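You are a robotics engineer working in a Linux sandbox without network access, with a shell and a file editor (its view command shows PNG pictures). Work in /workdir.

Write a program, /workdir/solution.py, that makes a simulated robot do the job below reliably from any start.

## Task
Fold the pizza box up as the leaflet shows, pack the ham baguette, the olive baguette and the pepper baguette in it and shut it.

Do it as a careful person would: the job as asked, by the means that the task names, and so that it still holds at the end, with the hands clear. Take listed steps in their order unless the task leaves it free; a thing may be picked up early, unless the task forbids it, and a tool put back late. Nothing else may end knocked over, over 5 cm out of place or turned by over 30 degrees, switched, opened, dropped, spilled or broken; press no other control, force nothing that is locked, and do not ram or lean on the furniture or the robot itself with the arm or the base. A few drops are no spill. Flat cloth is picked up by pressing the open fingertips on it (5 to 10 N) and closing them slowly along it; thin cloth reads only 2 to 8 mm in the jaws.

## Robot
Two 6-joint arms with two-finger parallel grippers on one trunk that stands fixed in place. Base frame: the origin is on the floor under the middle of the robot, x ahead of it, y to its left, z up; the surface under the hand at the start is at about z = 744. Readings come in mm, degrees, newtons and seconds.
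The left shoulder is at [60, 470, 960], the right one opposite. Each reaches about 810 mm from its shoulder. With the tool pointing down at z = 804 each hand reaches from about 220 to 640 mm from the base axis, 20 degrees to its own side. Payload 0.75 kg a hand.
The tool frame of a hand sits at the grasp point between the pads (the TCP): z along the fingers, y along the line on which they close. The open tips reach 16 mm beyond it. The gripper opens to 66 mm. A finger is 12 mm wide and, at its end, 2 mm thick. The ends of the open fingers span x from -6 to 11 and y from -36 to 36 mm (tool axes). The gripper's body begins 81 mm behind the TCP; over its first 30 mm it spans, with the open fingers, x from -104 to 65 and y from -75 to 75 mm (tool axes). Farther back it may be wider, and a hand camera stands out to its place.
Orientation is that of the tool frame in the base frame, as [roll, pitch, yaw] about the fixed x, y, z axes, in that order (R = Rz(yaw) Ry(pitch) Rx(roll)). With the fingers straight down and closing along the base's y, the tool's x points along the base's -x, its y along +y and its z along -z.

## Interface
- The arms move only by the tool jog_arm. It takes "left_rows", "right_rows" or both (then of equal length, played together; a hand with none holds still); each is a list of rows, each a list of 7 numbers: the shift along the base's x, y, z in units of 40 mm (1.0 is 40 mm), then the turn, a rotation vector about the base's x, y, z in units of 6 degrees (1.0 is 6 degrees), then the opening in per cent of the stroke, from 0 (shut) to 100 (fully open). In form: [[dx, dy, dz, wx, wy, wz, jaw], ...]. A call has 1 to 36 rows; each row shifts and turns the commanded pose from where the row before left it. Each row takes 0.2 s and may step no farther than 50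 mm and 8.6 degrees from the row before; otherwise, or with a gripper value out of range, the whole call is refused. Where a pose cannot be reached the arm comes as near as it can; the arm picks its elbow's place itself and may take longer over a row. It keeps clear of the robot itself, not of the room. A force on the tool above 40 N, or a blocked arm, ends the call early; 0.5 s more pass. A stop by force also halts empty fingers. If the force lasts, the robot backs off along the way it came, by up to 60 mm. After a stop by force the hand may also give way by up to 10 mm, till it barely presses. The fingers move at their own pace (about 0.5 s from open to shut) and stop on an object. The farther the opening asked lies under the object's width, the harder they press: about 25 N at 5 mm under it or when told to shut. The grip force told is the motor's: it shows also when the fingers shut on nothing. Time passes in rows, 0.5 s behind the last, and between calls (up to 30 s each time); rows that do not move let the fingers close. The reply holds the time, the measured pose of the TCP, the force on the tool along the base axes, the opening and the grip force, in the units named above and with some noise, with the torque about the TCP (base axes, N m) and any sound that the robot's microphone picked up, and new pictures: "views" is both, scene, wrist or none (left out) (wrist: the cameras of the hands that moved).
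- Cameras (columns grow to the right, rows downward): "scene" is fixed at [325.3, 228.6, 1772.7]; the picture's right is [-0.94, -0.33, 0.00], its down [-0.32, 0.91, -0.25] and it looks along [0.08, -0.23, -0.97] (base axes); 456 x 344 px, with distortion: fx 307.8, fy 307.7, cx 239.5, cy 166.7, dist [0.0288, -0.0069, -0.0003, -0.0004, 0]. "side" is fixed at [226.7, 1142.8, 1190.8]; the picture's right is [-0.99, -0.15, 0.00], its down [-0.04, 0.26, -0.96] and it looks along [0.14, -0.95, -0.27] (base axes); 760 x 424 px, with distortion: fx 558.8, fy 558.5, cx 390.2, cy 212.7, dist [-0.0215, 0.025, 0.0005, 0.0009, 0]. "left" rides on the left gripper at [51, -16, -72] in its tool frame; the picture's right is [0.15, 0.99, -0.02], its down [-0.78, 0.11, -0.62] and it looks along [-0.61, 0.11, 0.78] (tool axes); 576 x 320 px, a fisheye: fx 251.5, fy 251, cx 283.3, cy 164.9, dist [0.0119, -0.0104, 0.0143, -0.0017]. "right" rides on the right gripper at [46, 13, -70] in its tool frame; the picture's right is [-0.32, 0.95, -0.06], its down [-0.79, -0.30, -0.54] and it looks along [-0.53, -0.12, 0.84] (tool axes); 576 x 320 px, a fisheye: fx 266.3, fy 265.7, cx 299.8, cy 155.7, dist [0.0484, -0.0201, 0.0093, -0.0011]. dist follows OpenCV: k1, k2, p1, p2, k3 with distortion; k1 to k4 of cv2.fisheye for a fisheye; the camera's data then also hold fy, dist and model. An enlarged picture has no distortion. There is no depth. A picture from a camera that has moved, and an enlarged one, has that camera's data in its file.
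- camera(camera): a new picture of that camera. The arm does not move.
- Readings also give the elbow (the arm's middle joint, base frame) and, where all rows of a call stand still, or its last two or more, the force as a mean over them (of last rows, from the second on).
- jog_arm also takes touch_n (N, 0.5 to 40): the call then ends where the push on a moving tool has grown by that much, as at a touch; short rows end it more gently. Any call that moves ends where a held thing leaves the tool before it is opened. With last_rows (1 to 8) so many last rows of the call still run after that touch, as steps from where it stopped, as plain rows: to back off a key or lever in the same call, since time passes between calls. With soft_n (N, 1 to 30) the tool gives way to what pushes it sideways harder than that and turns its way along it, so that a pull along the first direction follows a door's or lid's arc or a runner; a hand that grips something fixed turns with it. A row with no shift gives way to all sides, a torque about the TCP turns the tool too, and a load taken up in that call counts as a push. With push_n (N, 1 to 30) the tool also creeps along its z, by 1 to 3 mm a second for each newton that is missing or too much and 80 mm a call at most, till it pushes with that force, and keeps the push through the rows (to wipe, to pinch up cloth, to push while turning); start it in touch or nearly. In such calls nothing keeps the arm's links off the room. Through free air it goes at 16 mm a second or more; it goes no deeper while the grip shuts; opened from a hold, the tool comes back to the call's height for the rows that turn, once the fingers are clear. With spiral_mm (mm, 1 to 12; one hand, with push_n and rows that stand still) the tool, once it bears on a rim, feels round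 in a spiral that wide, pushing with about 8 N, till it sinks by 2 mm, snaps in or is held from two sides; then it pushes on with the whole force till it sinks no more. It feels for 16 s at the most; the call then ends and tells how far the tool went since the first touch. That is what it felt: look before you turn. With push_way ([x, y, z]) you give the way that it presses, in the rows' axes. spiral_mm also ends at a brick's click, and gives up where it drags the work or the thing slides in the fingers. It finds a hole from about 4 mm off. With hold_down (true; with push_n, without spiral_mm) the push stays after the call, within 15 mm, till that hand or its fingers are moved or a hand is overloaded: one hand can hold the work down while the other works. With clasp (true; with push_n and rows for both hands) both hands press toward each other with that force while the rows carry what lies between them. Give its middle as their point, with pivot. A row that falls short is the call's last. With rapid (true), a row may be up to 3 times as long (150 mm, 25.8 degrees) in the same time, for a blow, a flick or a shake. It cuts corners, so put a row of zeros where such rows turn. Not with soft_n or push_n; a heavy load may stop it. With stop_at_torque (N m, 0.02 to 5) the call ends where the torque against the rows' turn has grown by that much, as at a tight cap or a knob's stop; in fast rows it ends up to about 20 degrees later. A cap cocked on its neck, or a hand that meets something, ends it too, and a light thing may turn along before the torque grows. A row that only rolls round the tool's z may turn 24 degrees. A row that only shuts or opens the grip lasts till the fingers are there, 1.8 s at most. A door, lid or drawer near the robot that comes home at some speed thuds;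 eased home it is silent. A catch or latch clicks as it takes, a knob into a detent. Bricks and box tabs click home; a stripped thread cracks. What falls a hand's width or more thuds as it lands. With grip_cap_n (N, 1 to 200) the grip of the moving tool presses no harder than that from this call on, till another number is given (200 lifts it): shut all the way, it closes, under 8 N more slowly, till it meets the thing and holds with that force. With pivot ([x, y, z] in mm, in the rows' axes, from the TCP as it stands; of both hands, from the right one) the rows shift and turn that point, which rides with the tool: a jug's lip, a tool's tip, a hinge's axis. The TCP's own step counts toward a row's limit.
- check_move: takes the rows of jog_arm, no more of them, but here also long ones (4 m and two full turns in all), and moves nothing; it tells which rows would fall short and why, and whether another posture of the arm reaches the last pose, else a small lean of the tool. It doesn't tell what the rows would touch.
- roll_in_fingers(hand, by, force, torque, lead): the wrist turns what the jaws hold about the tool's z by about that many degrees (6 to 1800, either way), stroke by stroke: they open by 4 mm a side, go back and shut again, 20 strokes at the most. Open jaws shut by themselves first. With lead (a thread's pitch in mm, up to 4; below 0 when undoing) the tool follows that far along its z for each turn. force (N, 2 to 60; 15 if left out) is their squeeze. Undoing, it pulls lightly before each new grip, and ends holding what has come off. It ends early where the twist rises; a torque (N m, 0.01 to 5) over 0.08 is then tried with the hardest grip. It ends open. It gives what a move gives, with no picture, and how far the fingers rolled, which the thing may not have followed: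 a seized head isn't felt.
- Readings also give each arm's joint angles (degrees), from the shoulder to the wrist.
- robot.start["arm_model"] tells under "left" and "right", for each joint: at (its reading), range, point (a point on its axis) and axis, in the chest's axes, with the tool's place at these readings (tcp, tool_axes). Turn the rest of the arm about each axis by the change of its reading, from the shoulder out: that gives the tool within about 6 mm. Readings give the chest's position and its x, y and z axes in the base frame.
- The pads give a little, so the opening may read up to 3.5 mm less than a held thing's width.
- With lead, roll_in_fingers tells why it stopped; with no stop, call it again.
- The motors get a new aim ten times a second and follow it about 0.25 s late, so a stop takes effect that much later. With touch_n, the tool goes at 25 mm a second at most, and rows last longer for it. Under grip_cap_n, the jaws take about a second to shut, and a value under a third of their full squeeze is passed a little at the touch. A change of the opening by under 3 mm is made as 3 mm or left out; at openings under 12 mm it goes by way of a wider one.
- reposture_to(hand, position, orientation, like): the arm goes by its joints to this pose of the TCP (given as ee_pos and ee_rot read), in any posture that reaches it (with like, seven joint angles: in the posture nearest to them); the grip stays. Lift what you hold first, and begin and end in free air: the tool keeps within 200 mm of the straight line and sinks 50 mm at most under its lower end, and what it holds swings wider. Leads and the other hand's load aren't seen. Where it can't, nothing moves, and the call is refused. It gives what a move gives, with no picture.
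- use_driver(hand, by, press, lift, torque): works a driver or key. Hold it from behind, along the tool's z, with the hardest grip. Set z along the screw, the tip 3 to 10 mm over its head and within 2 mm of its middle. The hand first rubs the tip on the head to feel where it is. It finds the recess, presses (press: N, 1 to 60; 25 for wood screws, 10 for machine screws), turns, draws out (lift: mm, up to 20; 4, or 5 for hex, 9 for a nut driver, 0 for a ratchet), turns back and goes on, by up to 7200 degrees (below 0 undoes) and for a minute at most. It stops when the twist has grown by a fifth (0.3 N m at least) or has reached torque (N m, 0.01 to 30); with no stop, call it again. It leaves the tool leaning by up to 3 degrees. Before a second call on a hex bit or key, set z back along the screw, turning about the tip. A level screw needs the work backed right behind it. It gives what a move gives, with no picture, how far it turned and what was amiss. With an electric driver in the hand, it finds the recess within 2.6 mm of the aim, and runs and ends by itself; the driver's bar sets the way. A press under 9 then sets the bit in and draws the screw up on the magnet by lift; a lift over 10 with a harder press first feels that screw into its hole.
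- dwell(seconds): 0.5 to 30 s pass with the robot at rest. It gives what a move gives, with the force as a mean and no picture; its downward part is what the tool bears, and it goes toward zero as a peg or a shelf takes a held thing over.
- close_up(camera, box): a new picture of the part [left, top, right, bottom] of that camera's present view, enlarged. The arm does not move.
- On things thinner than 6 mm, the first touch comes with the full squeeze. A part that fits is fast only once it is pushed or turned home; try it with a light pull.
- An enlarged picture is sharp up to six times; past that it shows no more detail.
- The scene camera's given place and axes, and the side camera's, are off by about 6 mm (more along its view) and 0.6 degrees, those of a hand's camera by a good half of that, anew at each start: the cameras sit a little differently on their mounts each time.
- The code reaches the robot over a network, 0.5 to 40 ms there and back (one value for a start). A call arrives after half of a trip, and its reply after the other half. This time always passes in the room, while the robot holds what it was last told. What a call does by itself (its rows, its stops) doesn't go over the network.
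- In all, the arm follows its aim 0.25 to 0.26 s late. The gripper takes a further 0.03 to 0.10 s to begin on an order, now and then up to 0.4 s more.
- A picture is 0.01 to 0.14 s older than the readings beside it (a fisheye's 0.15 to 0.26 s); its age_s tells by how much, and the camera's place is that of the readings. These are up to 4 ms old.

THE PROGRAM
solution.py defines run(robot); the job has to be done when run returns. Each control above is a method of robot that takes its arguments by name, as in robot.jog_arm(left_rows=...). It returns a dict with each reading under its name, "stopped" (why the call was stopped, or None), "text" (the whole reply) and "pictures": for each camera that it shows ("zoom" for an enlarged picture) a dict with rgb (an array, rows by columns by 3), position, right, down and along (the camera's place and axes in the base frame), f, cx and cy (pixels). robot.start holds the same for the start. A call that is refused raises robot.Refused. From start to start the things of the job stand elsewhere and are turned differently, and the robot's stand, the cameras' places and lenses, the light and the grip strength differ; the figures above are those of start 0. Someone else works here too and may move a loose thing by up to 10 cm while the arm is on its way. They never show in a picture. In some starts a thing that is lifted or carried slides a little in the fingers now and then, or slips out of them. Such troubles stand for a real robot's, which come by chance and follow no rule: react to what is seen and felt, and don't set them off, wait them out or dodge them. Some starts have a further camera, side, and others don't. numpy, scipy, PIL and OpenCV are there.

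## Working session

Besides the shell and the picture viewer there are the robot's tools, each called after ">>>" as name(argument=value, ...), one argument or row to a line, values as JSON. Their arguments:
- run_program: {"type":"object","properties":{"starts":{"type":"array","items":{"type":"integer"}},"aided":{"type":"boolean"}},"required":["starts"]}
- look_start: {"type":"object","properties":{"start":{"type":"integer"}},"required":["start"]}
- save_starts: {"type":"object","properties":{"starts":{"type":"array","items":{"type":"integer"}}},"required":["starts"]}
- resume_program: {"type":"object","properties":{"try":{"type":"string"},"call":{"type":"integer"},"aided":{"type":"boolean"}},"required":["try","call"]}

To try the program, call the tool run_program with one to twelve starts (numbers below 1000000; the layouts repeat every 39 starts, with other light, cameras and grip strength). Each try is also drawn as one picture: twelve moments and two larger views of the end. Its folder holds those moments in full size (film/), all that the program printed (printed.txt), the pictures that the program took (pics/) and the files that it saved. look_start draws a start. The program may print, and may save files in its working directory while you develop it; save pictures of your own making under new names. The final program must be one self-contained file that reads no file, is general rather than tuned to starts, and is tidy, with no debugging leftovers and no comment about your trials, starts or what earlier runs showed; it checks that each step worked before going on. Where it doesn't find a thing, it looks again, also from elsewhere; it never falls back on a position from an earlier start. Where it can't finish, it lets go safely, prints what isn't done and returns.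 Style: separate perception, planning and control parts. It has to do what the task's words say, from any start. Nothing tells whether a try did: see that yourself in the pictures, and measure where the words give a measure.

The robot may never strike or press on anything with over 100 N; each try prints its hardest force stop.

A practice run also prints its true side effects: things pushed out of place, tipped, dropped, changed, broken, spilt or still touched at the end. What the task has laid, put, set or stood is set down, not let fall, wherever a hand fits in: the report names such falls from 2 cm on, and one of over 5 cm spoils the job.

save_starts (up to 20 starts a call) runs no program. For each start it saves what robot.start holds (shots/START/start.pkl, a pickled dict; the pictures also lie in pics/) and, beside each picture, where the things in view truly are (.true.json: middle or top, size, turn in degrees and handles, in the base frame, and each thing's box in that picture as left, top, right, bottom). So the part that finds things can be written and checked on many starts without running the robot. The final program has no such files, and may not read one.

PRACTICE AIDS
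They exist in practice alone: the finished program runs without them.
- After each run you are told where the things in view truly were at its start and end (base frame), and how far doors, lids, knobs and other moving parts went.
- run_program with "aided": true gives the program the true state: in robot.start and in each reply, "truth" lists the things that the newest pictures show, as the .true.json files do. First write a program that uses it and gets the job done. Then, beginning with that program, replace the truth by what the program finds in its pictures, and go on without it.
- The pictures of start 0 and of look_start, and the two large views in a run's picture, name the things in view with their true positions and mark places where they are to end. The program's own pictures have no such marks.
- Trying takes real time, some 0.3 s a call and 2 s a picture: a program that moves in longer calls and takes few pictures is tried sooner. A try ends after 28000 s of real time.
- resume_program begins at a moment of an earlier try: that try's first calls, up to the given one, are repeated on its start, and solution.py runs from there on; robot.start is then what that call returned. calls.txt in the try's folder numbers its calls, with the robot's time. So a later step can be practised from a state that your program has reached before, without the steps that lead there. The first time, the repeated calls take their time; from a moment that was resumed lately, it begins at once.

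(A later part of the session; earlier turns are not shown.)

```bash
cd /workdir && cat src/d_stroke.py
```

```text
# ======================================================================================
# Planning: strokes, each in many variants, in the frame of the box
# ======================================================================================

ROLL = 21.0
FRONT = ("front", "rim", "inner", "far front ear", "near front ear")


@dataclass
class Key:
    """A pose of the hand, the folds expected there, the push to give, and mm a row on the way to it."""
    tip: np.ndarray
    rot: np.ndarray
    gap: float
    folds: dict = field(default_factory=dict)
    push: np.ndarray = field(default_factory=lambda: np.zeros(3))
    step: float = 8.0
    mark: str = ""


@dataclass
class Stroke:
    """Keys to go through, the panels that the fingers may touch, and the hardest push with its place."""
    keys: list
    touches: tuple
    cost: float = 0.0
    load: tuple = (np.zeros(3), np.zeros(3))

    def poses(self):
        return tuple(np.array([getattr(key, name) for key in self.keys]) for name in ("tip", "rot", "gap"))


def both_ways_round(strokes):
    return strokes + [replace(s, keys=[replace(key, rot=key.rot @ rz(180)) for key in s.keys]) for s in strokes]


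def hold_strokes(box, heading):
    """Open fingertips on the base or the flat front strip, the hand leaning back from about `heading`."""
    rots = [rz(h) @ DOWN for h in range(0, 180, 45)]
    rots += [lean(heading + h, tilt) @ rz(heading + h) @ DOWN for h in (-45, -15, 15, 45) for tilt in (15, 28, 42)]
    strip = [96, 135] if box.folds["front"] < 5 and box.standing() else []
    return both_ways_round([Stroke([Key(vec(x, y, CARD), rot, STROKE)], ("base",), max(y - 80, 0) / 40)
                            for x, y, rot in product((-50, -25, 0, 25, 50), (-66, -33, 0, 33, 66, *strip), rots)])


def wall_grips(box, height=30):
    """Jaws astride a standing wall, ready to shut on it and hold it upright."""
    strokes = []
    for wall, along, roll in product(box.standing(), (-60, -30, 0, 30, 60), (-45, -30, -15, 0, 15, 30, 45)):
        middle, axes = box.crease(wall)
        key = Key(middle + axes @ vec(-3.5 * (wall == "front"), along, height), axes @ lean(90, roll) @ rz(-90) @ DOWN,
                  36.0, mark="grip")
        strokes.append(Stroke([key], FRONT if wall == "front" else (wall, wall + " back ear"), abs(roll) / 90))
    return both_ways_round(strokes)


def side_holds(box, _):
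    """A side wall held upright: its end keeps the front wall from falling inwards."""
    return wall_grips(box.folded({"front": 0}), 16)


class Hook:
    """The inner face of the outer finger at a panel's edge; places are taken from a crease on the table."""

    def __init__(self, box, panel, along, way):
        middle, self.axes = box.crease(panel)
        self.origin, self.panel, self.way = middle + along * self.axes[:, 1], panel, way

    def key(self, out, up, slope, roll, skew=0.0, gap=STROKE, push=(0, 0), **more):
        rot = self.axes @ rz(self.way * skew) @ lean(180, slope) @ lean(90, self.way * roll) @ rz(90) @ DOWN
        tip = self.origin + self.axes @ vec(out, 0, up) + rot @ vec(-6 * self.way, gap / 2, 0)
        return Key(tip, rot, gap, push=self.axes @ vec(-push[0], 0, push[1]), **more)

    def catch(self, length, slope, push):
        """One corner of the tip presses on the edge and lifts it as the hand rolls; the other slips under."""
        table, press = -CARD / 2, (push, -2)
        return [self.key(length + 7, 40, slope, 0, 12),
                self.key(length + 7, 7, slope, 0, 12),
                self.key(length + 7, table, slope, 0, 12, push=(0, -5), step=3, mark="touch"),
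                self.key(length + 1.5, table, slope, 0, 12, push=(push, -3), step=2, mark="touch"),
                self.key(length + 1.0, table, slope, ROLL / 2, 12, push=press, step=2),
                self.key(length + 0.3, table, slope, ROLL, 12, push=press, step=2, mark="halt"),
                self.key(length - 1.8, table, slope, ROLL, 0, push=press, step=2, mark="halt")]

    def under_edge(self, length, angle, depth, slope, roll, **more):
        """The edge, `length` from the crease and raised by `angle`, lies `depth` up the finger."""
        face = min(slope + 5, 90 - angle)
        out = length * cos(angle) + CARD / 2 * sin(angle) - depth * sin(face)
        up = length * sin(angle) - CARD / 2 * cos(angle) - depth * cos(face)
        return self.key(out, up, slope, roll, folds={self.panel: angle}, **more)

    def load(self, length, newtons):
        return self.origin + length * self.axes[:, 0], -newtons * self.axes[:, 0]


def lifted(key, height, shift=0.0, **more):
    return replace(key, tip=key.tip + height * UP + shift, **{"push": np.zeros(3), "step": 12.0, "mark": "", **more})


def side_strokes(box, side):
    """Catch a side wall and bend it well past upright, so that it springs back to standing."""
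    strokes = []
    for along, way, slope in product((-75, -38, 0, 38, 75), (1, -1), (16, 12, 8)):
        hook = Hook(box, side, along, way)
        keys = hook.catch(48, slope, 18)
        for angle, depth, gap, push in ((12, 4, 66, (17, 4.5)), (22, 4, 66, (17, 4.5)), (36, 5, 66, (16, 1)),
                                        (52, 8, 66, (9, 0)), (75, 14, 50, (5, 0)), (100, 14, 26, (4, 0)),
                                        (120, 14, 26, (4, -2)), (137, 13, 26, (4, -5)), (150, 12, 26, (2, -14))):
            keys.append(hook.under_edge(48, angle, depth, slope, ROLL, gap=gap, push=push, step=2 + angle / 35))
        keys[-1].mark = "crease"
        keys += [hook.under_edge(48, angle, 12, slope, ROLL, gap=26) for angle in (120, 88)]
        keys.append(lifted(keys[-1], 40, 8 * hook.axes[:, 0]))
        strokes.append(Stroke(keys, (side,), (16 - slope) / 16, hook.load(48, 18)))
    return both_ways_round(strokes)


def astride(normal, way, roll=0.0):
    """Tool axes for jaws that close along a panel's `normal` and point in its plane, `roll` off `way`."""
    return np.c_[np.cross(normal, way), normal, way] @ ry(roll)


def poke(spot, normal, rot, gap, depth, **more):
    """The outer finger, over its last `depth`, lies against a panel's outer face; its tip is beside `spot`."""
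    corners = np.minimum(finger_points(0, (0, depth)), vec(99, 0, 99)) @ rot.T
    return Key(spot + gap / 2 * rot[:, 1] - (CARD / 2 + (corners @ normal).max()) * normal, rot, gap, **more)


def ear_strokes(box, ear):
    """Turn an ear in with the jaws, so that its side stays upright, then sweep it well past square."""
    side, crease, way, _ = PANELS[ear]
    box = box.folded({side: min(box.folds[side], 85)})
    down = -np.sign(crease[0]) * box.frame(side)[0][:, 0]
    strokes = []
    for roll, last in product((-30, -15, 0, 15, 30), (60, 80, 100)):
        def face(angle):
            state = box.folded({ear: angle})
            return state.place(ear, crease + 32 * way), state.frame(ear)[0][:, 2]

        keys = [Key(face(angle)[0], astride(face(angle)[1], down, roll), 0.0, {ear: angle})
                for angle in np.linspace(box.folds[ear], last, 6)]
        rot, first = keys[-1].rot, replace(keys[0], gap=40.0)
        keys += [poke(*face(angle), rot, 10 + 32 * sin(angle - last), 22, folds={ear: angle}, step=5)
                 for angle in np.linspace(last, 135 if "front" in ear else 152, 5)]
        keys[-1].mark = "crease"
        keys += [replace(keys[-3], gap=40.0), Key(face(85)[0], rot, 40.0, {ear: 85})]
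        keys = [lifted(first, 45), first, *keys, lifted(keys[-1], 45)]
        strokes.append(Stroke(keys, (ear,), (roll / 45) ** 2, (face(90)[0], 2.5 * face(90)[1])))
    return both_ways_round(strokes)


def front_strokes(box, _):
    """Catch the far edge of the front wall's strip and raise it."""
    strokes = []
    for along, way, slope in product((-15, 15), (1, -1), (20, 14, 8)):
        hook = Hook(box, "front", along, way)
        keys = hook.catch(100, slope, 13)
        for length, angle, depth, push in ((99.5, 10, 4, (10, 1.5)), (98, 25, 6, (8, 2)), (98, 45, 13, (4, 2)),
                                           (99, 68, 17, (2, 0)), (100, 92, 17, (2, 0)), (100, 72, 14, (0, 0)),
                                           (101, 50, 10, (0, 0)), (108, 45, 0, (0, 0))):
            keys.append(hook.under_edge(length, angle, depth, slope, ROLL, push=push, step=3 + angle / 15))
        keys.append(lifted(keys[-1], 30))
        strokes.append(Stroke(keys, FRONT, (20 - slope) / 20, hook.load(100, 13)))
    return both_ways_round(strokes)


def roll_strokes(box, _):
    """Roll rim and inner wall over the ears with one finger, the other behind the wall; squeeze the tabs home."""
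    rest = vec(*(box.folds[name] for name in FRONT[:3]))
    upright = vec(90, max(rest[1], 20), rest[2])
    strokes = []
    for along, slope, roll in product((-15, 15), (36, 28, 20), (-24, -12, 0, 12, 24)):
        def on_inner(angles, lever, room, force, tilt=slope, **more):
            folds = dict(zip(FRONT, angles))
            state = box.folded(folds)
            spot, normal = state.place("inner", PANELS["inner"][1] + vec(along, lever, 0)), state.frame("inner")[0][:, 2]
            rot = astride(vec(0, -cos(tilt), sin(tilt)), vec(0, -sin(tilt), -cos(tilt)), roll)
            corners = np.maximum(finger_points(0, (0, 18)), vec(-99, 0, -99)) @ rot.T
            tip = spot - (CARD / 2 + (corners @ normal).max()) * normal
            gap = min((PANELS["front"][1][1] + CARD / 2 + room - tip[1]) / cos(tilt), STROKE)
            return Key(tip - gap / 2 * rot[:, 1], rot, gap, folds, force * normal, 5, **more)

        first = on_inner(rest, 28, 200, 0)
        keys = [lifted(first, 45, vec(0, 12, 0)), lifted(first, 0, vec(0, 12, 0)), first,
                on_inner((rest + upright) / 2, 26, 200, 2), on_inner(upright, 20, 200, 4, mark="halt"),
                on_inner((90, 52, 10), 14, 14, 8, mark="halt"), on_inner((87, 72, 10), 11, 4, 12, mark="halt"),
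                on_inner((85, 88, 6), 11, 3.5, 16, mark="crease")]
        for front, inner, lever, part, force in ((87, 8, 27, 0.8, 7), (88, 30, 27, 0.6, 8), (89, 50, 27, 0.35, 5),
                                                 (90, 66, 28, 0, 3), (90, 66, 43, 0, 0)):
            keys.append(on_inner((front, 90, inner), lever, (90 - front) / 2, force, part * slope, mark="halt"))
        keys.append(replace(on_inner((90, 90, 90), 39, 0, 0, 0), gap=0.0, mark="tabs"))
        keys.append(replace(keys[-1], gap=30.0, mark=""))
        keys.append(lifted(keys[-1], 70))
        strokes.append(Stroke(keys, FRONT, (roll / 36) ** 2 + (slope < 25) / 2, (vec(along, 96, 0), vec(0, -8, 0))))
    return both_ways_round(strokes)


def on_panel(box, panel, spot, way, folds, roll=0.0, gap=0.0, **more):
    """Jaws astride a panel with their tips at `spot`, pointing in `way` (both in the flat cut's axes)."""
    rot, shift = box.folded(folds).frame(panel)
    return Key(rot @ spot + shift, astride(rot[:, 2], rot @ way, roll), gap, folds, **more)


def on_flap(box, along, back, lid, flap, pull=0.0, roll=0.0, **more):
    key = on_panel(box, "flap", PANELS["flap"][1] + vec(along, -12, 0), vec(0, 1, 0),
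                   {"back": back, "lid": lid, "flap": flap}, roll, **more)
    return replace(key, push=-pull * key.rot[:, 2])


def back_strokes(box, _):
    """Catch the lid's flap, grip it, and pull back wall and lid upright."""
    strokes = []
    for along, way, slope in product((-35, 0, 35), (1, -1), (20, 12)):
        hook = Hook(box, "back", along, way)
        keys = hook.catch(269, slope, 11)
        for length, angle, depth, tilt, roll, push in ((269, 3, 4, 34, ROLL, 6), (268, 10, 12, 50, 12, 2),
                                                       (267, 22, 27, 60, 0, 0)):
            keys.append(hook.under_edge(length, angle, depth, tilt, roll, push=(push, 0), step=3 + angle / 3, mark="halt"))
        keys.append(on_flap(box, along, 14, 12, 3, step=5, mark="grip"))
        keys += [on_flap(box, along, back, lid, 0, pull, step=20, mark="halt")
                 for back, lid, pull in ((36, 6, 6), (54, 3, 7), (72, 2, 8), (91, 6, 8))]
        keys[-1].mark = "set"
        keys += [on_flap(box, along, back, lid, 0, step=24) for back, lid in ((72, 5), (53, 1))]
        keys.append(replace(keys[-1], gap=STROKE, step=8))
        keys.append(lifted(keys[-1], 0, -50 * keys[-1].rot[:, 2]))
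        strokes.append(Stroke(keys, ("lid", "flap"), (20 - slope) / 20, hook.load(269, 11)))
    return both_ways_round(strokes)


def wing_strokes(box, wing):
    """Grip a wing from the flap's end and turn it in."""
    _, crease, way, _ = PANELS[wing]
    strokes = []
    for start, most in product((0, 15), (134, 124)):
        keys = [on_panel(box, wing, crease + 27 * way + vec(0, -48, 0), vec(0, 1, 0), {wing: angle},
                         way[0] * np.interp(angle, (20, 110), (start, 26)))
                for angle in (*np.linspace(box.folds[wing], most, 7), 100, 0.58 * most)]
        keys[-3].mark = "set"
        first, last = replace(keys[0], gap=50.0), replace(keys[-1], gap=30.0)
        keys = [lifted(first, 0, -65 * first.rot[:, 2]), first, *keys, last, lifted(last, 0, -65 * last.rot[:, 2])]
        strokes.append(Stroke(keys, (wing, "lid", "flap"), (134 - most) / 10 + (15 - start) / 30))
    return both_ways_round(strokes)


def pinch_strokes(box, wing):
    """One finger pushes a wing over while the other bears behind the lid; they pinch it nearly flat."""
    middle, axes = box.crease(wing)
    out, inside, crease = axes[:, 0], axes[:, 2], box.frame("lid")[0][:, 1]
    strokes = []
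    for roll, part in product((-5, 10, 25, 40), (1, 0.7, 0.4)):
        lead = max(finger_size(depth)[0] * cos(roll) - depth * sin(roll) for depth in (0, 18))

        def pinch(reach, height, room, skew, push=0.0, **more):
            normal = cos(part * skew) * inside + sin(part * skew) * out
            across = cos(part * skew) * out - sin(part * skew) * inside
            gap = min((height + CARD / 2 + room) / cos(part * skew), STROKE)
            tip = middle - 54 * crease + reach * out + height * inside + lead * across - gap / 2 * normal
            folds = {wing: max(atan2(height, reach), box.folds[wing])}
            return Key(tip, astride(normal, cos(roll) * crease - sin(roll) * across), gap, folds, -push * out, 4, **more)

        first = pinch(26, 28, 16, 45)
        keys = [first, pinch(6, 25, 8, 45), pinch(-8, 25, 3, 30, 3), pinch(-24, 24, 0, 4, 5, mark="halt"),
                pinch(-27, 9, 0, 0, 2, mark="set"), pinch(-20, 26, 3, 8), pinch(0, 26, 8, 35), first]
        away = lifted(first, 0, -90 * first.rot[:, 2])
        strokes.append(Stroke([away, *keys, away], (wing, "lid", "flap"), 1 - part + (roll < 0),
                              (middle - 54 * crease, -4 * out)))
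    return both_ways_round(strokes)


def flap_strokes(box, _):
    """Grip the flap and turn it in, but no farther than square: its spring is what holds the lid shut."""
    back, lid, flap = (box.folds[name] for name in ("back", "lid", "flap"))
    strokes = []
    for along, roll in product((-30, 0, 30), (-20, 0, 20)):
        keys = [on_flap(box, along, back, lid, angle, roll=roll, step=12) for angle in (*np.linspace(flap, 92, 7), 70, 50)]
        keys[-3].mark = "set"
        first, last = replace(keys[0], gap=50.0), replace(keys[-1], gap=40.0)
        keys = [lifted(first, 0, -55 * first.rot[:, 2]), first, *keys, last, lifted(last, 0, -55 * last.rot[:, 2])]
        strokes.append(Stroke(keys, ("lid", "flap"), abs(roll) / 40))
    return both_ways_round(strokes)


def swing_strokes(box):
    """Swing the lid over with two fingertips till the wings are inside; later, back the box from behind."""
    back, lid = box.folds["back"], box.folds["lid"]
    strokes = []
    for along, first, last in product((-20, 0, 20), (14, 24), (40, 46, 52)):
        def on_lid(back, lid, lever, part, room=0.0, **more):
            folds, slope = {"back": back, "lid": lid}, first + part * (last - first)
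            rot, shift = box.folded(folds).frame("lid")
            tip = shift + rot @ (PANELS["lid"][1] + vec(along, -lever, -CARD / 2 - room - 6 * abs(cos(back + lid - slope))))
            return Key(tip, lean(90, 90 - slope) @ rz(90) @ DOWN, STROKE, folds, step=10, **more)

        under = on_lid(back, lid, 158, 0, 20)
        stop = Key(vec(along, -98.1 - 6 * sin(last), 36), on_lid(90, 70, 90, 1).rot, STROKE, {"back": 90, "lid": 72})
        keys = [lifted(under, 0, -50 * under.rot[:, 2]), under, on_lid(62, lid + 6, 152, 0.3, mark="halt"),
                on_lid(88, 14 + lid / 2, 142, 0.7, mark="halt"), on_lid(90, 32, 130, 1, mark="halt"), on_lid(90, 42, 100, 1, mark="halt"),
                on_lid(90, 53, 82, 1, mark="halt"), on_lid(90, 64, 74, 1, push=-2 * UP, mark="over"),
                on_lid(90, 68, 62, 1, 20), lifted(stop, 45, vec(0, -12, 0)), lifted(stop, 0, vec(0, -12, 0)),
                replace(stop, step=3, mark="over"), lifted(stop, 0, vec(0, -12, 0)), lifted(stop, 60, vec(0, -40, 0))]
        strokes.append(Stroke(keys, ("lid", "flap", "back"), abs(along) / 40 + (first > 20) / 2))
    forks = Stroke([key for s in tuck_strokes(box) for key in s.keys[:2]], ()).poses()
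    return [replace(s, cost=s.cost + penalty(hands_apart(Stroke(s.keys[7:], ()).poses(), forks).min() - 8, 20))
            for s in both_ways_round(strokes)]


def stop_strokes():
    """Fingertips before the front wall, so that the box cannot slide away; the hand leans clear of the flap."""
    strokes = []
    for along, (tilt, twist, gap) in product((-20, 0, 20), ((32, 90, STROKE), (45, 90, STROKE), (45, 0, 0), (55, 0, 0))):
        stop = Key(vec(along, 101 + 3 * sin(twist), 33), lean(-90, tilt) @ rz(twist) @ DOWN, gap, step=3, mark="over")
        aside = lifted(stop, 55, vec(0, 35, 0))
        strokes.append(Stroke([aside, lifted(stop, 2, vec(0, 10, 0)), stop, lifted(stop, 20, vec(0, 25, 0)), aside],
                              FRONT, abs(along) / 40 + cos(twist)))
    return both_ways_round(strokes)


def tuck_strokes(box):
    """Fork the lid's front corner, tuck the flap in and press the lid home."""
    rest = box.folds["flap"]
    strokes = []
    for along, roll, back in product((-25, 0, 25), (-20, 0, 20), (37, 28)):
        def fork(lid, flap, lever, push=(0, 0), **more):
            folds = {"back": 90, "lid": lid, "flap": flap}
            top, front = (box.folded(folds).place(panel, PANELS["flap"][1] + vec(along, y, -CARD / 2))
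                          for panel, y in (("lid", back), ("flap", -lever)))
            across = unit(front - top)
            way = rx(-90) @ across
            return Key((top + front) / 2 - 6 * abs(sin(roll)) * way, astride(across, way, roll),
                       np.linalg.norm(front - top), folds, -vec(0, *push), 3, **more)

        held, home = fork(68, rest, 28, mark="over"), fork(90, 8, 26, (0, 6), mark="set")
        keys = [lifted(held, 40), held, fork(69, (rest + 95) / 2, 28, (3, 0), mark="halt"), fork(71, 90, 27, (5, 0), mark="halt"),
                fork(75, 97, 25, (6, 0), mark="halt"), fork(81, 98, 20, (6, 2), mark="halt"), fork(82, 70, 23, mark="halt"), fork(83, 12, 26), home,
                lifted(home, 8, step=2, mark="halt"), lifted(home, 60)]
        strokes.append(Stroke(keys, ("lid", "flap", *FRONT), abs(along) / 40 + abs(roll) / 20))
    return both_ways_round(strokes)


def loaf_grips(centre, yaw, pitch, gap):
    """Jaws astride a baguette, leaning by `pitch` along it: the grip itself, and the way out of it."""
    strokes = []
    for roll, way in product((0, -8, 8, -16, 16), (0, 180)):
        key = Key(vec(*centre[:2], 7 + abs(roll) / 8), rz(yaw + way) @ rx(roll) @ ry(pitch) @ DOWN, gap, step=5)
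        strokes.append(Stroke([key, lifted(key, 0, -55 * key.rot[:, 2])], ("base",), (roll / 18) ** 2 + (pitch / 36) ** 2))
    return strokes


def carry_strokes(pick, put, righting):
    """Look at a baguette, take it, and carry it level just clear of the walls, turning either way.

    The hand rights itself by `righting` as it lays the baguette down, which then turns between the pads.
    """
    (grip, above), down = pick.keys, put.keys[0]
    first, last = lifted(grip, 61), lifted(down, 61, rot=down.rot @ ry(righting))
    look = lifted(grip, 0, grip.rot @ vec(50, 0, -80), gap=STROKE)
    swing = wrap(atan2(*last.rot[1::-1, 1]) - atan2(*first.rot[1::-1, 1]))
    strokes = []
    for angle in (swing, swing - np.copysign(360, swing)):
        rest = turn_of(rz(-angle) @ last.rot @ first.rot.T)
        way = [replace(last, tip=first.tip + t * (last.tip - first.tip), rot=rz(t * angle) @ turn(t * rest) @ first.rot,
                       step=22) for t in np.linspace(0, 1, 9)[1:]]
        strokes.append(Stroke([look, above, grip, first, *way, *put.keys], ("base",), pick.cost + put.cost + abs(angle) / 200))
    return strokes
```

```bash
cd /workdir && cat src/e_plan.py src/f_ctl.py
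```

```text
# ======================================================================================
# Planning: the choice of hands, strokes, the box's place, and routes through the air
# ======================================================================================


def penalty(margin, comfortable):
    """Nothing for a comfortable margin, rising to 3 as it shrinks, and endless where there is none."""
    return np.where(margin >= 0, 3 * np.clip(1 - margin / comfortable, 0, 1) ** 2, np.inf)


def posture_cost(q):
    """Cost of joint paths (..., keys, 6) that come near the joints' limits or the wrist's dead point."""
    margins = np.minimum(q - JOINT_LOW, JOINT_HIGH - q).min(-2)
    jump = np.abs(np.diff(q, axis=-2)).max((-1, -2), initial=0)
    return penalty(margins, vec(5, 7, 5, 20, 14, 10)).sum(-1) + penalty(60 - jump, 35)


def spared_points(touches):
    return np.concatenate([np.full(len(points), 97.0 * (name in touches)) for name, points in SURFACES.items()])


@dataclass
class Room:
    """What stands round the box, and the outline of the table as far as it is known."""
    tall: list
    low: list
    table: Block

    @property
    def blocks(self):
        return self.tall + self.low

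    def clearance(self, points):
        return np.minimum.reduce([block.distance(points) for block in self.blocks])

    def inset(self, points):
        return -self.table.distance(points)


@dataclass
class Plan:
    cost: float = np.inf
    box: Box = None
    hands: tuple = ()
    strokes: tuple = ()

    def __lt__(self, other):
        return self.cost < other.cost


class Planner:
    """Picks among the variants of a stroke, for the box where it stands or where it could be slid to."""

    def __init__(self, chains, room, box, places=None):
        self.chains, self.room, self.box = chains, room, box
        self.places = places or [box]
        self.rots = np.array([place.rot for place in self.places])
        self.origins = np.array([place.origin for place in self.places])
        self.surfaces = {}

    def surface(self, folds):
        tag = tuple(folds.items())
        if tag not in self.surfaces:
            self.surfaces[tag] = self.box.at_origin().folded(folds).surface()
        return self.surfaces[tag]

    def heading(self, hand):
        x, y, _ = self.box.local(self.chains[hand].shoulder)
        return atan2(-y, -x)

    def everywhere(self, points, which=slice(None)):
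        return self.origins[which, None] + points @ self.rots[which].transpose(0, 2, 1)

    def cost(self, hand, stroke, surfaces=None):
        """Cost of a stroke for one hand, at each place."""
        tips, rots, gaps = stroke.poses()
        cost = posture_cost(self.chains[hand].solve(self.everywhere(tips), self.rots[:, None] @ rots))
        good = np.isfinite(cost)
        if not good.any():
            return cost
        points = hand_points(tips, rots, gaps)
        if surfaces is None:
            surfaces = np.array([self.surface(key.folds) for key in stroke.keys])
        card = hand_distance(surfaces, tips, rots, gaps, spared_points(stroke.touches))
        card = np.where(surfaces[..., 2] > CARD, card, np.inf).min()
        cost += stroke.cost + penalty(card - 3, 10) + penalty(points[:, 8:, 2].min() - 4, 6)
        if np.isfinite(cost).any():
            cost[good] += 2 * penalty(self.room.clearance(self.everywhere(points.reshape(-1, 3), good)).min(1) + 2, 20)
            on_table = points[[key.mark == "touch" for key in stroke.keys], :4].reshape(-1, 3)
            cost[good] += penalty(self.room.inset(self.everywhere(on_table, good)).min(1, initial=99) - 2, 10)
        return cost

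    def place_cost(self, states):
        """Cost of sliding the box to each place, and of its raised panels coming near other things there."""
        shift = np.linalg.norm(self.origins - self.box.origin, axis=1)
        swing = np.abs([place.yaw - self.box.yaw for place in self.places])
        raised = self.everywhere(states[states[:, 2] > 3 * CARD][::5])
        return (shift + swing > 1) + shift / 150 + swing / 50 + penalty(self.room.clearance(raised).min(1) + 2, 12)

    def with_holder(self, strokes, make_holds):
        """The best stroke for one hand together with a hold for the other."""
        states = np.unique(np.concatenate([self.surface(key.folds) for key in strokes[0].keys]).round(), axis=0)
        place_cost, best = self.place_cost(states), Plan()
        every_state = np.array([self.surface(key.folds) for key in strokes[0].keys[::2]])
        for worker, holder in (HANDS, HANDS[::-1]):
            works = sorted(((self.cost(worker, s) + place_cost, s) for s in strokes), key=lambda w: w[0].min())
            if works[0][0].min() >= best.cost:
                continue
            holds = [(self.cost(holder, h, every_state), h) for h in make_holds(self.box.at_origin(), self.heading(holder))]
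            holds = [(cost, h) for cost, h in holds if np.isfinite(cost).any()]
            if not holds:
                continue
            hold_costs = np.array([cost for cost, _ in holds])
            held = Stroke([h.keys[0] for _, h in holds], ()).poses()
            for cost, stroke in works[:40]:
                if cost.min() >= best.cost:
                    break
                twist = np.cross(stroke.load[0] - held[0], stroke.load[1])[:, 2]
                pair = penalty(hands_apart(stroke.poses(), held) - 6, 22) + (twist / 650) ** 2
                total = cost + hold_costs + pair[:, None]
                h, p = np.unravel_index(total.argmin(), total.shape)
                if total[h, p] < best.cost:
                    best = Plan(total[h, p], self.places[p], (worker, holder), (stroke, holds[h][1]))
        return best

    def in_turn(self, parts, hands):
        """The best stroke of each part, for hands that work clear of each other."""
        states = np.concatenate([self.surface(key.folds) for strokes in parts for key in strokes[0].keys])
        costs = [np.array([self.cost(hand, s) for s in strokes]) for hand, strokes in zip(hands, parts)]
        total = self.place_cost(states) + sum(cost.min(0) for cost in costs)
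        p = total.argmin()
        return Plan(total[p], self.places[p], hands, [strokes[cost[:, p].argmin()] for strokes, cost in zip(parts, costs)])

    def for_packing(self, loaf, slot):
        """The best way for either hand to lay a baguette across the box at `slot`."""
        room = replace(self.room, low=[])
        anywhere, best = Planner(self.chains, room, self.box, self.places), Plan()
        place_cost = self.place_cost(self.surface({}))
        for pitch, hand in product((0, -10, 10, -19, 19, -26, 26, -33, 33), HANDS):
            for put in loaf_grips(vec(0, slot), 0, 0.6 * pitch, 48):
                costs = anywhere.cost(hand, put) + place_cost
                place = self.places[costs.argmin()]
                there = Planner(self.chains, room, place)
                for pick in loaf_grips(place.local(loaf[:3]), loaf[3] - place.yaw, pitch, 60):
                    if costs.min() + pick.cost < best.cost:
                        for stroke in carry_strokes(pick, put, 0.4 * pitch):
                            cost = there.cost(hand, stroke)[0] + place_cost[costs.argmin()]
                            best = min(best, Plan(cost, place, (hand,), (stroke,)))
        return best

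    def for_sliding(self):
        """The hand and the hold, on a wall if one stands, that suit all the places."""
        options = []
        for hand in HANDS:
            for hold in wall_grips(self.box.at_origin()) or hold_strokes(self.box, self.heading(hand)):
                key = hold.keys[0]
                q = self.chains[hand].solve(self.everywhere(key.tip[None])[:, 0], self.rots @ key.rot)
                cost = self.cost(hand, hold).max() + posture_cost(q) + 4 * key.rot[2, 2] + np.linalg.norm(key.tip) / 200
                options.append((cost, hand, hold))
        cost, hand, hold = min(options, key=lambda option: option[0])
        if not np.isfinite(cost):
            raise Trouble("no hand can slide the box")
        return hand, hold


def hands_apart(moving, standing):
    """For each standing pose of one hand, its least distance from the other hand in all its moving poses."""
    one = hand_distance(hand_points(*standing).reshape(-1, 3), *moving).min(0).reshape(len(standing[0]), -1)
    return np.minimum(one.min(1), hand_distance(hand_points(*moving).reshape(-1, 3), *standing).min(1))


def places_within_sliding(box, room, fineness):
    """Places that the box can be slid to without leaving the table or meeting other things."""
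    shape = box.at_origin().surface()[::2]
    least = [min(8 / fineness, block.distance(box.origin + shape @ box.rot.T).min()) for block in room.blocks]
    shifts = grid(np.arange(-144, 145, 12 / fineness), np.arange(-96, 241, 24 / fineness), [0])
    shifts = shifts[room.inset(box.origin + shifts) > min(45, room.inset(box.origin) - 1)]
    places = []
    for swing in np.arange(-63, 64, 9 / fineness) if box.standing() else [0]:
        free = np.full(len(shifts), abs(box.yaw + swing) < max(45, abs(box.yaw) + 1))
        for part in (1, 0.66, 0.33):
            points = box.origin + part * shifts[free, None] + shape @ rz(box.yaw + part * swing).T
            free[free] = np.all([b.distance(points).min(1) >= d - 0.1 for b, d in zip(room.blocks, least)], axis=0)
        places += [Box(box.origin + shift, box.yaw + swing, box.folds) for shift in shifts[free]]
    return places[::len(places) // 2500 + 1]


def in_base_frame(keys, box):
    return [replace(key, tip=box.at(*key.tip), rot=box.rot @ key.rot, push=box.rot @ key.push) for key in keys]


class Route:
    """An arm's way through the air, row by row, by straight lines in its joints."""

    def __init__(self, chain, corners, gaps):
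        self.joints = [corners[0]]
        for a, b in zip(corners, corners[1:]):
            rates = np.array([chain.jacobian(a + t * (b - a)) @ (b - a) for t in (0, 0.5, 1)]).reshape(3, 2, 3)
            rows = int(max((np.linalg.norm(rates, axis=2) / (42, 7.6)).max(), np.abs(b - a).max() / 11)) + 1
            self.joints += list(np.linspace(a, b, rows + 1)[1:])
        frames = [chain.frames(q) for q in self.joints]
        self.gaps = np.linspace(*gaps, len(frames))
        self.rots = np.array([frame[3] for frame in frames])
        self.tips = np.array([frame[2] for frame in frames]) + TIP * self.rots[:, :, 2]
        self.forearm = np.array([np.linspace(frame[0][2], frame[0][3], 8) for frame in frames])
        self.points = hand_points(self.tips, self.rots, self.gaps)

    def distance(self, points, rows=slice(None)):
        """Least distance of points (the same for all rows, or a set for each) from hand and forearm."""
        hand = hand_distance(points, self.tips[rows], self.rots[rows], self.gaps[rows]).min(1)
        forearm = np.linalg.norm(points[..., None, ::2, :] - self.forearm[rows, :, None], axis=-1).min((1, 2)) - 35
        return np.minimum(hand, forearm)


def crowding(clearances, wanted):
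    """Cost of a way that comes nearer to something than `wanted`, and nearer than its own ends do."""
    rows = np.arange(len(clearances))
    allowed = np.minimum(wanted, np.minimum(clearances[0] + 2 * rows, clearances[-1] + 2 * rows[::-1]))
    return 2 * (allowed - clearances).max() + 200 * np.any(clearances < np.minimum(allowed, 4) - 1)


def parked(hand, outwards=-12):
    return vec(outwards if hand == "left" else -outwards, -8, 105, 0, 70, 0)


def viewpoints(chain, room, box, targets, distances):
    """Joint angles at which a hand, well clear of everything, has one of the targets beyond its fingertips."""
    rots = np.array([lean(heading, tilt) @ rz(twist) @ DOWN
                     for heading, tilt, twist in product(range(0, 360, 45), (12, 36), range(0, 360, 30))])
    sights = rots @ vec(-0.5, 0, 0.87)
    rots, sights = rots[sights[:, 2] < -0.7], sights[sights[:, 2] < -0.7]
    tips = np.concatenate([target - distance * sights for target, distance in product(targets, distances)])
    rots = np.resize(rots, (len(tips), 3, 3))
    q = chain.solve(tips, rots)
    q, tips, rots = (v[posture_cost(q[:, None]) < 0.5] for v in (q, tips, rots))
    gaps = np.full(len(q), STROKE)
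    return q[np.minimum(room.clearance(hand_points(tips, rots, gaps)).min(1),
                        hand_distance(box.surface()[::2], tips, rots, gaps).min(1)) > 45]


def most_varied(postures, first, count):
    """Postures that differ most from each other, in an order that keeps the way short."""
    chosen, tour = [first], [first]
    for _ in range(min(count, len(postures))):
        chosen.append(postures[np.linalg.norm((postures[:, None] - chosen) * (2, 2, 2, 1, 1, 0.3), axis=2).min(1).argmax()])
    while len(chosen) > 1:
        tour.append(chosen.pop(1 + np.abs(chosen[1:] - tour[-1]).max(1).argmin()))
    return tour[1:]


def plan_routes(chains, room, box, starts, goals):
    """Rows of (joints, gap) that take the hands from their starts to their goals, each a (joints, gap)."""
    card, options = box.surface(), []
    card = card[card[:, 2] > box.origin[2] + CARD] if max(box.folds.values()) > 10 else card[::8]
    for hand in HANDS:
        (a, from_gap), (b, to_gap) = starts[hand], goals.get(hand, starts[hand])
        rise, back = vec(0, -1, 0, 0, 0, 0), vec(0, -1, 1, 0, 0, 0)
        detours = [[]] + [[a + up * rise + near * back, b + up * rise + near * back]
                          for up, near in ((5, 0), (12, 0), (24, 0), (40, 0), (10, 15), (20, 30))]
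        detours += [[a + up * rise, parked(hand), b + up * rise] for up in (10, 30)]
        routes = [Route(chains[hand], [a, *detour, b], (from_gap, to_gap))
                  for detour in (detours if hand in goals else [[]])]
        costs = [crowding(np.minimum.reduce([r.distance(card), room.clearance(r.points).min(1),
                                             r.points[..., 2].min(1) - box.origin[2]]), 25) for r in routes]
        options.append(sorted(zip(costs, routes), key=lambda option: option[0] + len(option[1].joints)))
    best = np.inf, None
    for (cost_a, a), (cost_b, b) in product(*options):
        for waits in ((0, 0), (0, len(a.joints) // 2), (len(b.joints) // 2, 0), (0, len(a.joints)), (len(b.joints), 0)):
            length = max(waits[0] + len(a.joints), waits[1] + len(b.joints))
            if cost_a + cost_b + length >= best[0]:
                continue
            i, j = (np.clip(np.arange(length) - wait, 0, len(r.joints) - 1) for wait, r in zip(waits, (a, b)))
            apart = np.minimum(a.distance(b.points[j], i), b.distance(a.points[i], j))
            cost = cost_a + cost_b + length + crowding(apart, 30)
            if cost < best[0]:
                best = cost, {hand: [(r.joints[k], r.gaps[k]) for k in rows[1:]]
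                              for hand, r, rows in zip(HANDS, (a, b), (i, j)) if hand in goals}
    return best
# ======================================================================================
# Control
# ======================================================================================


class Trouble(Exception):
    """A step cannot be carried out."""


class Servo:
    """Makes up for the soft joints: their give under load, and their friction.

    It learns the offset between the robot's commanded pose and the one tracked here (6 numbers)
    and how much the friction of the shoulder and the elbow differs from the usual (2 numbers).
    """

    GIVE = vec(0.25, 0.2, 0.12, 0.4, 0.2, 2.0)
    FRICTION = vec(0.17, 0.48, 0.4, 0.2, 0.25, 0.2)
    LOAD_FRICTION = vec(0, 0.09, 0, 0, 0, 0)
    SCATTER = vec(0.16, 0.22, 0.3, 0.33, 0.26, 0.4)

    def __init__(self, chain):
        self.chain = chain
        self.mean = np.zeros(8)
        self.cov = np.diag(vec(2.5, 2.5, 6, 1.2, 1.2, 0.6, 0.08, 0.08) ** 2)

    def band(self, q):
        extra = vec(0, *self.mean[6:], 0, 0, 0)
        return self.FRICTION + self.LOAD_FRICTION * np.abs(self.chain.gravity(q)) + extra

    def command(self, q, sense, push):
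        """The pose to command so that joints moving in `sense` rest at `q` and press with `push`."""
        torque = self.chain.gravity(q) - np.degrees(self.chain.jacobian(q)[:3].T @ push) / 1000
        tcp, rot = self.chain.pose(q - self.GIVE * torque + self.band(q) * sense)
        return tcp - self.mean[:3], rot @ turn(-self.mean[3:6])

    def learn(self, wanted, reached, sense, travel):
        """Update from the end of a move through free air."""
        use = travel > self.band(reached) + 0.3
        if not use.any() or abs(reached[4]) < 12 or reached[2] < 25:
            return
        inverse = np.linalg.inv(self.chain.jacobian(reached))
        inverse[:, 3:] = inverse[:, 3:] @ self.chain.pose(reached)[1]
        h = np.c_[inverse, -np.diag(sense)[:, 1:3]][use]
        gain = self.cov @ h.T @ np.linalg.inv(h @ self.cov @ h.T + np.diag(self.SCATTER[use] ** 2))
        self.mean = self.mean + gain @ (reached - wanted)[use]
        self.cov = self.cov - gain @ h @ self.cov + np.diag(vec(0.1, 0.1, 0.15, 0.02, 0.02, 0.02, 0, 0) ** 2)


class Arm:
    """One arm. Poses are true ones, of the point midway between the fingertips."""

    def __init__(self, name, start):
        self.name = name
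        model = start["arm_model"][name]
        self.chain = Chain(vec(*start["chest position"]) + vec(*model["point"][1]))
        self.signs = np.where([1, 0, 0, 1, 0, 1], np.sign(model["axis"][0][2]), 1)
        self.servo = Servo(self.chain)
        self.zero_error = np.zeros(6)
        self.read(start)
        self.gap, self.at_work = self.width, False
        self.restart()

    def read(self, reply):
        rot = Rotation.from_euler("xyz", reply[self.name + "_ee_rot"], degrees=True).as_matrix()
        self.read_pose = vec(*reply[self.name + "_ee_pos"]), rot
        coarse = vec(*reply[self.name + "_joint angles"])[[0, 1, 3, 4, 5, 6]] * self.signs
        fine = self.chain.joints(*self.read_pose)
        self.q_read = fine if np.abs(fine - coarse).max() < 3 else coarse
        self.width = reply[self.name + "_grip_width"]
        self.force = vec(*reply[self.name + "_contact_force"])

    def restart(self):
        """Take up the commanded pose afresh from where the arm rests."""
        self.sense, self.travel, self.push = np.zeros(6), np.zeros(6), np.zeros(3)
        self.q_aim = self.q_read.copy()
        self.sent = self.servo.command(self.q_read, self.sense, self.push)
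        self.servo.cov = self.servo.cov + np.diag(vec(2, 2, 3.5, 0.5, 0.5, 0.4, 0, 0) ** 2)

    @property
    def q(self):
        return self.q_read + self.zero_error

    @property
    def pose(self):
        return self.chain.tip_pose(self.q)

    @property
    def aim(self):
        return Key(*self.chain.tip_pose(self.q_aim + self.zero_error), self.gap, push=self.push)

    def line(self, keys):
        """Rows of (joints, gap, push) on straight lines through keys."""
        last, q, path = self.aim, self.q_aim + self.zero_error, []
        for key in keys:
            swing = turn_of(key.rot @ last.rot.T)
            n = int(max(np.linalg.norm(key.tip - last.tip) / key.step, np.linalg.norm(swing) / min(key.step, 6.5),
                        abs(key.gap - last.gap) / (3 * key.step)) + 0.8) or 1
            for t in np.arange(1, n + 1) / n:
                before, q = q, self.chain.solve(last.tip + t * (key.tip - last.tip), turn(t * swing) @ last.rot)
                jump = np.abs(q - before).max()
                if not jump < 50:
                    raise Trouble(f"the {self.name} hand cannot reach {np.round(key.tip)}")
                path += [(part, last.gap + t * (key.gap - last.gap), last.push + t * (key.push - last.push))
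                         for part in np.linspace(before, q, int(jump / 12) + 2)[1:]]
            last = key
        return path

    def rows_to(self, q, gap, push):
        """The rows that take the joints to `q`, with sag and friction made up for."""
        q = q - self.zero_error
        change = q - self.q_aim
        sense = np.where(np.abs(change) > 0.01, np.sign(change), self.sense)
        self.travel = np.where(sense == self.sense, self.travel, 0) + np.abs(change)
        tcp, rot = self.servo.command(q, sense, push)
        shift, swing = tcp - self.sent[0], turn_of(rot @ self.sent[1].T)
        self.sense, self.q_aim, self.sent, self.gap, self.push = sense, q, (tcp, rot), gap, push
        n = int(max(np.linalg.norm(shift) / 49, np.linalg.norm(swing) / 8.5)) + 1
        return [[*(shift / 40 / n).tolist(), *(swing / 6 / n).tolist(), self.jaw]] * n

    @property
    def jaw(self):
        return float(np.clip(100 * self.gap / STROKE, 0, 100))


class Rig:
    """The robot's two arms."""

    def __init__(self, robot):
        self.robot = robot
        self.arms = {name: Arm(name, robot.start) for name in HANDS}
        self.chains = {name: arm.chain for name, arm in self.arms.items()}
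        self.clicks = 0

    def call(self, control, **arguments):
        reply = getattr(self.robot, control)(**arguments)
        if "left_ee_pos" in reply:
            for arm in self.arms.values():
                arm.read(reply)
        self.clicks += sum(line.count("click") for line in reply["text"].splitlines() if line.startswith("heard"))
        return reply

    def play(self, paths, free=False, carrying=False, **options):
        """Run paths ({arm: [(joints, gap, push), ...]}) together."""
        length = max(len(path) for path in paths.values())
        done = stops = 0
        while done < length:
            rows, steps = {arm: [] for arm in paths}, []
            while done < length and len(steps) <= 32:
                for arm, path in paths.items():
                    rows[arm] += arm.rows_to(*path[min(done, len(path) - 1)])
                steps += [done] * (max(len(r) for r in rows.values()) - len(steps))
                for arm in paths:
                    rows[arm] += [[0.0] * 6 + [arm.jaw]] * (len(steps) - len(rows[arm]))
                done += 1
            reply = self.call("jog_arm", **{arm.name + "_rows": r for arm, r in rows.items()}, **options)
            stopped = reply["stopped"]
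            if stopped:
                for arm in paths:
                    arm.restart()
                stops += 1
                if carrying or stops > 12 or "held thing" not in stopped:
                    raise Trouble(stopped)
                done = steps[max(int(re.search(r"row (\d+)|$", stopped)[1] or 0) - 1, 0)]
            elif "out of reach" in reply["text"]:
                raise Trouble("a pose is out of reach")
        for arm in paths:
            if free:
                arm.servo.learn(arm.q_aim, arm.q_read, arm.sense, arm.travel)
            arm.travel = np.zeros(6)

    def follow(self, arm, keys, holder=None, **options):
        """Go through keys; a holder braces against the level part of their push."""
        paths, arm.at_work = {arm: arm.line(keys)}, True
        if holder:
            q, down = holder.q_aim + holder.zero_error, holder.push[2]
            paths[holder] = [(q, holder.gap, vec(*-push[:2], down)) for _, _, push in paths[arm]]
        self.play(paths, **options)

    def reach(self, arm, most=24.0):
        """Bear harder in the way of the present push till the hand has got to its aim."""
        q, key = arm.q_aim + arm.zero_error, arm.aim
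        way, force = unit(key.push), np.linalg.norm(key.push)
        while force <= most and way @ (key.tip - arm.pose[0]) > 0.7:
            arm.q_aim = arm.q_read.copy()
            self.play({arm: [(q, key.gap, way * (force - 2))]})
            force += min(0.8 + 0.6 * way @ (key.tip - arm.pose[0]), 4)

    def swing(self, outwards):
        """Swing both arms aside, high above the table."""
        routes = {arm: Route(arm.chain, [arm.q, parked(hand, outwards)], (STROKE, STROKE))
                  for hand, arm in self.arms.items()}
        self.play({arm: [(q, STROKE, np.zeros(3)) for q in route.joints] for arm, route in routes.items()}, free=True)

    def travel(self, room, box, goals):
        """Take hands through the air to their goals: a key, or joint angles."""
        starts = {hand: (arm.q_aim + arm.zero_error, arm.gap) for hand, arm in self.arms.items()}
        goals = {hand: (self.chains[hand].solve(goal.tip, goal.rot), goal.gap) if isinstance(goal, Key)
                 else (goal, STROKE) for hand, goal in goals.items()}
        if not all(np.isfinite(q).all() for q, _ in goals.values()):
            raise Trouble("a hand cannot reach where it is needed")
        cost, routes = plan_routes(self.chains, room, box, starts, goals)
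        if cost > 200:
            raise Trouble("there is no free way for the hands")
        self.play({self.arms[hand]: [(q, gap, np.zeros(3)) for q, gap in rows] for hand, rows in routes.items()},
                  free=True, grip_cap_n=200)
        for hand in goals:
            self.arms[hand].at_work = False

    def let_go(self, *arms):
        """Stop pushing, open the jaws, and draw the hands back as far as the arms allow."""
        paths = {}
        for arm in arms:
            eased = lifted(arm.aim, 0)
            loose = replace(eased, gap=np.clip(max(arm.gap, arm.width + 10), 36, STROKE))
            backs = [lifted(loose, 0, length * unit(UP - loose.rot[:, 2]), step=15) for length in (48, 24)]
            backs = [key for key in backs if np.isfinite(posture_cost(arm.chain.solve(key.tip, key.rot)[None]))]
            paths[arm] = arm.line([eased, loose, loose, loose, *backs[:1]])
        if paths:
            self.play(paths)

    def press(self, arm, key, newtons):
        """Set the hand down at a key, then bear straight down from where it rests."""
        self.follow(arm, [lifted(key, 8), replace(key, push=-6 * UP, step=4)])
        arm.q_aim, arm.sense = arm.q_read.copy(), vec(0, 1, 0, 0, 0, 0)
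        self.play({arm: [(arm.q, arm.gap, -newtons * UP)]})
```

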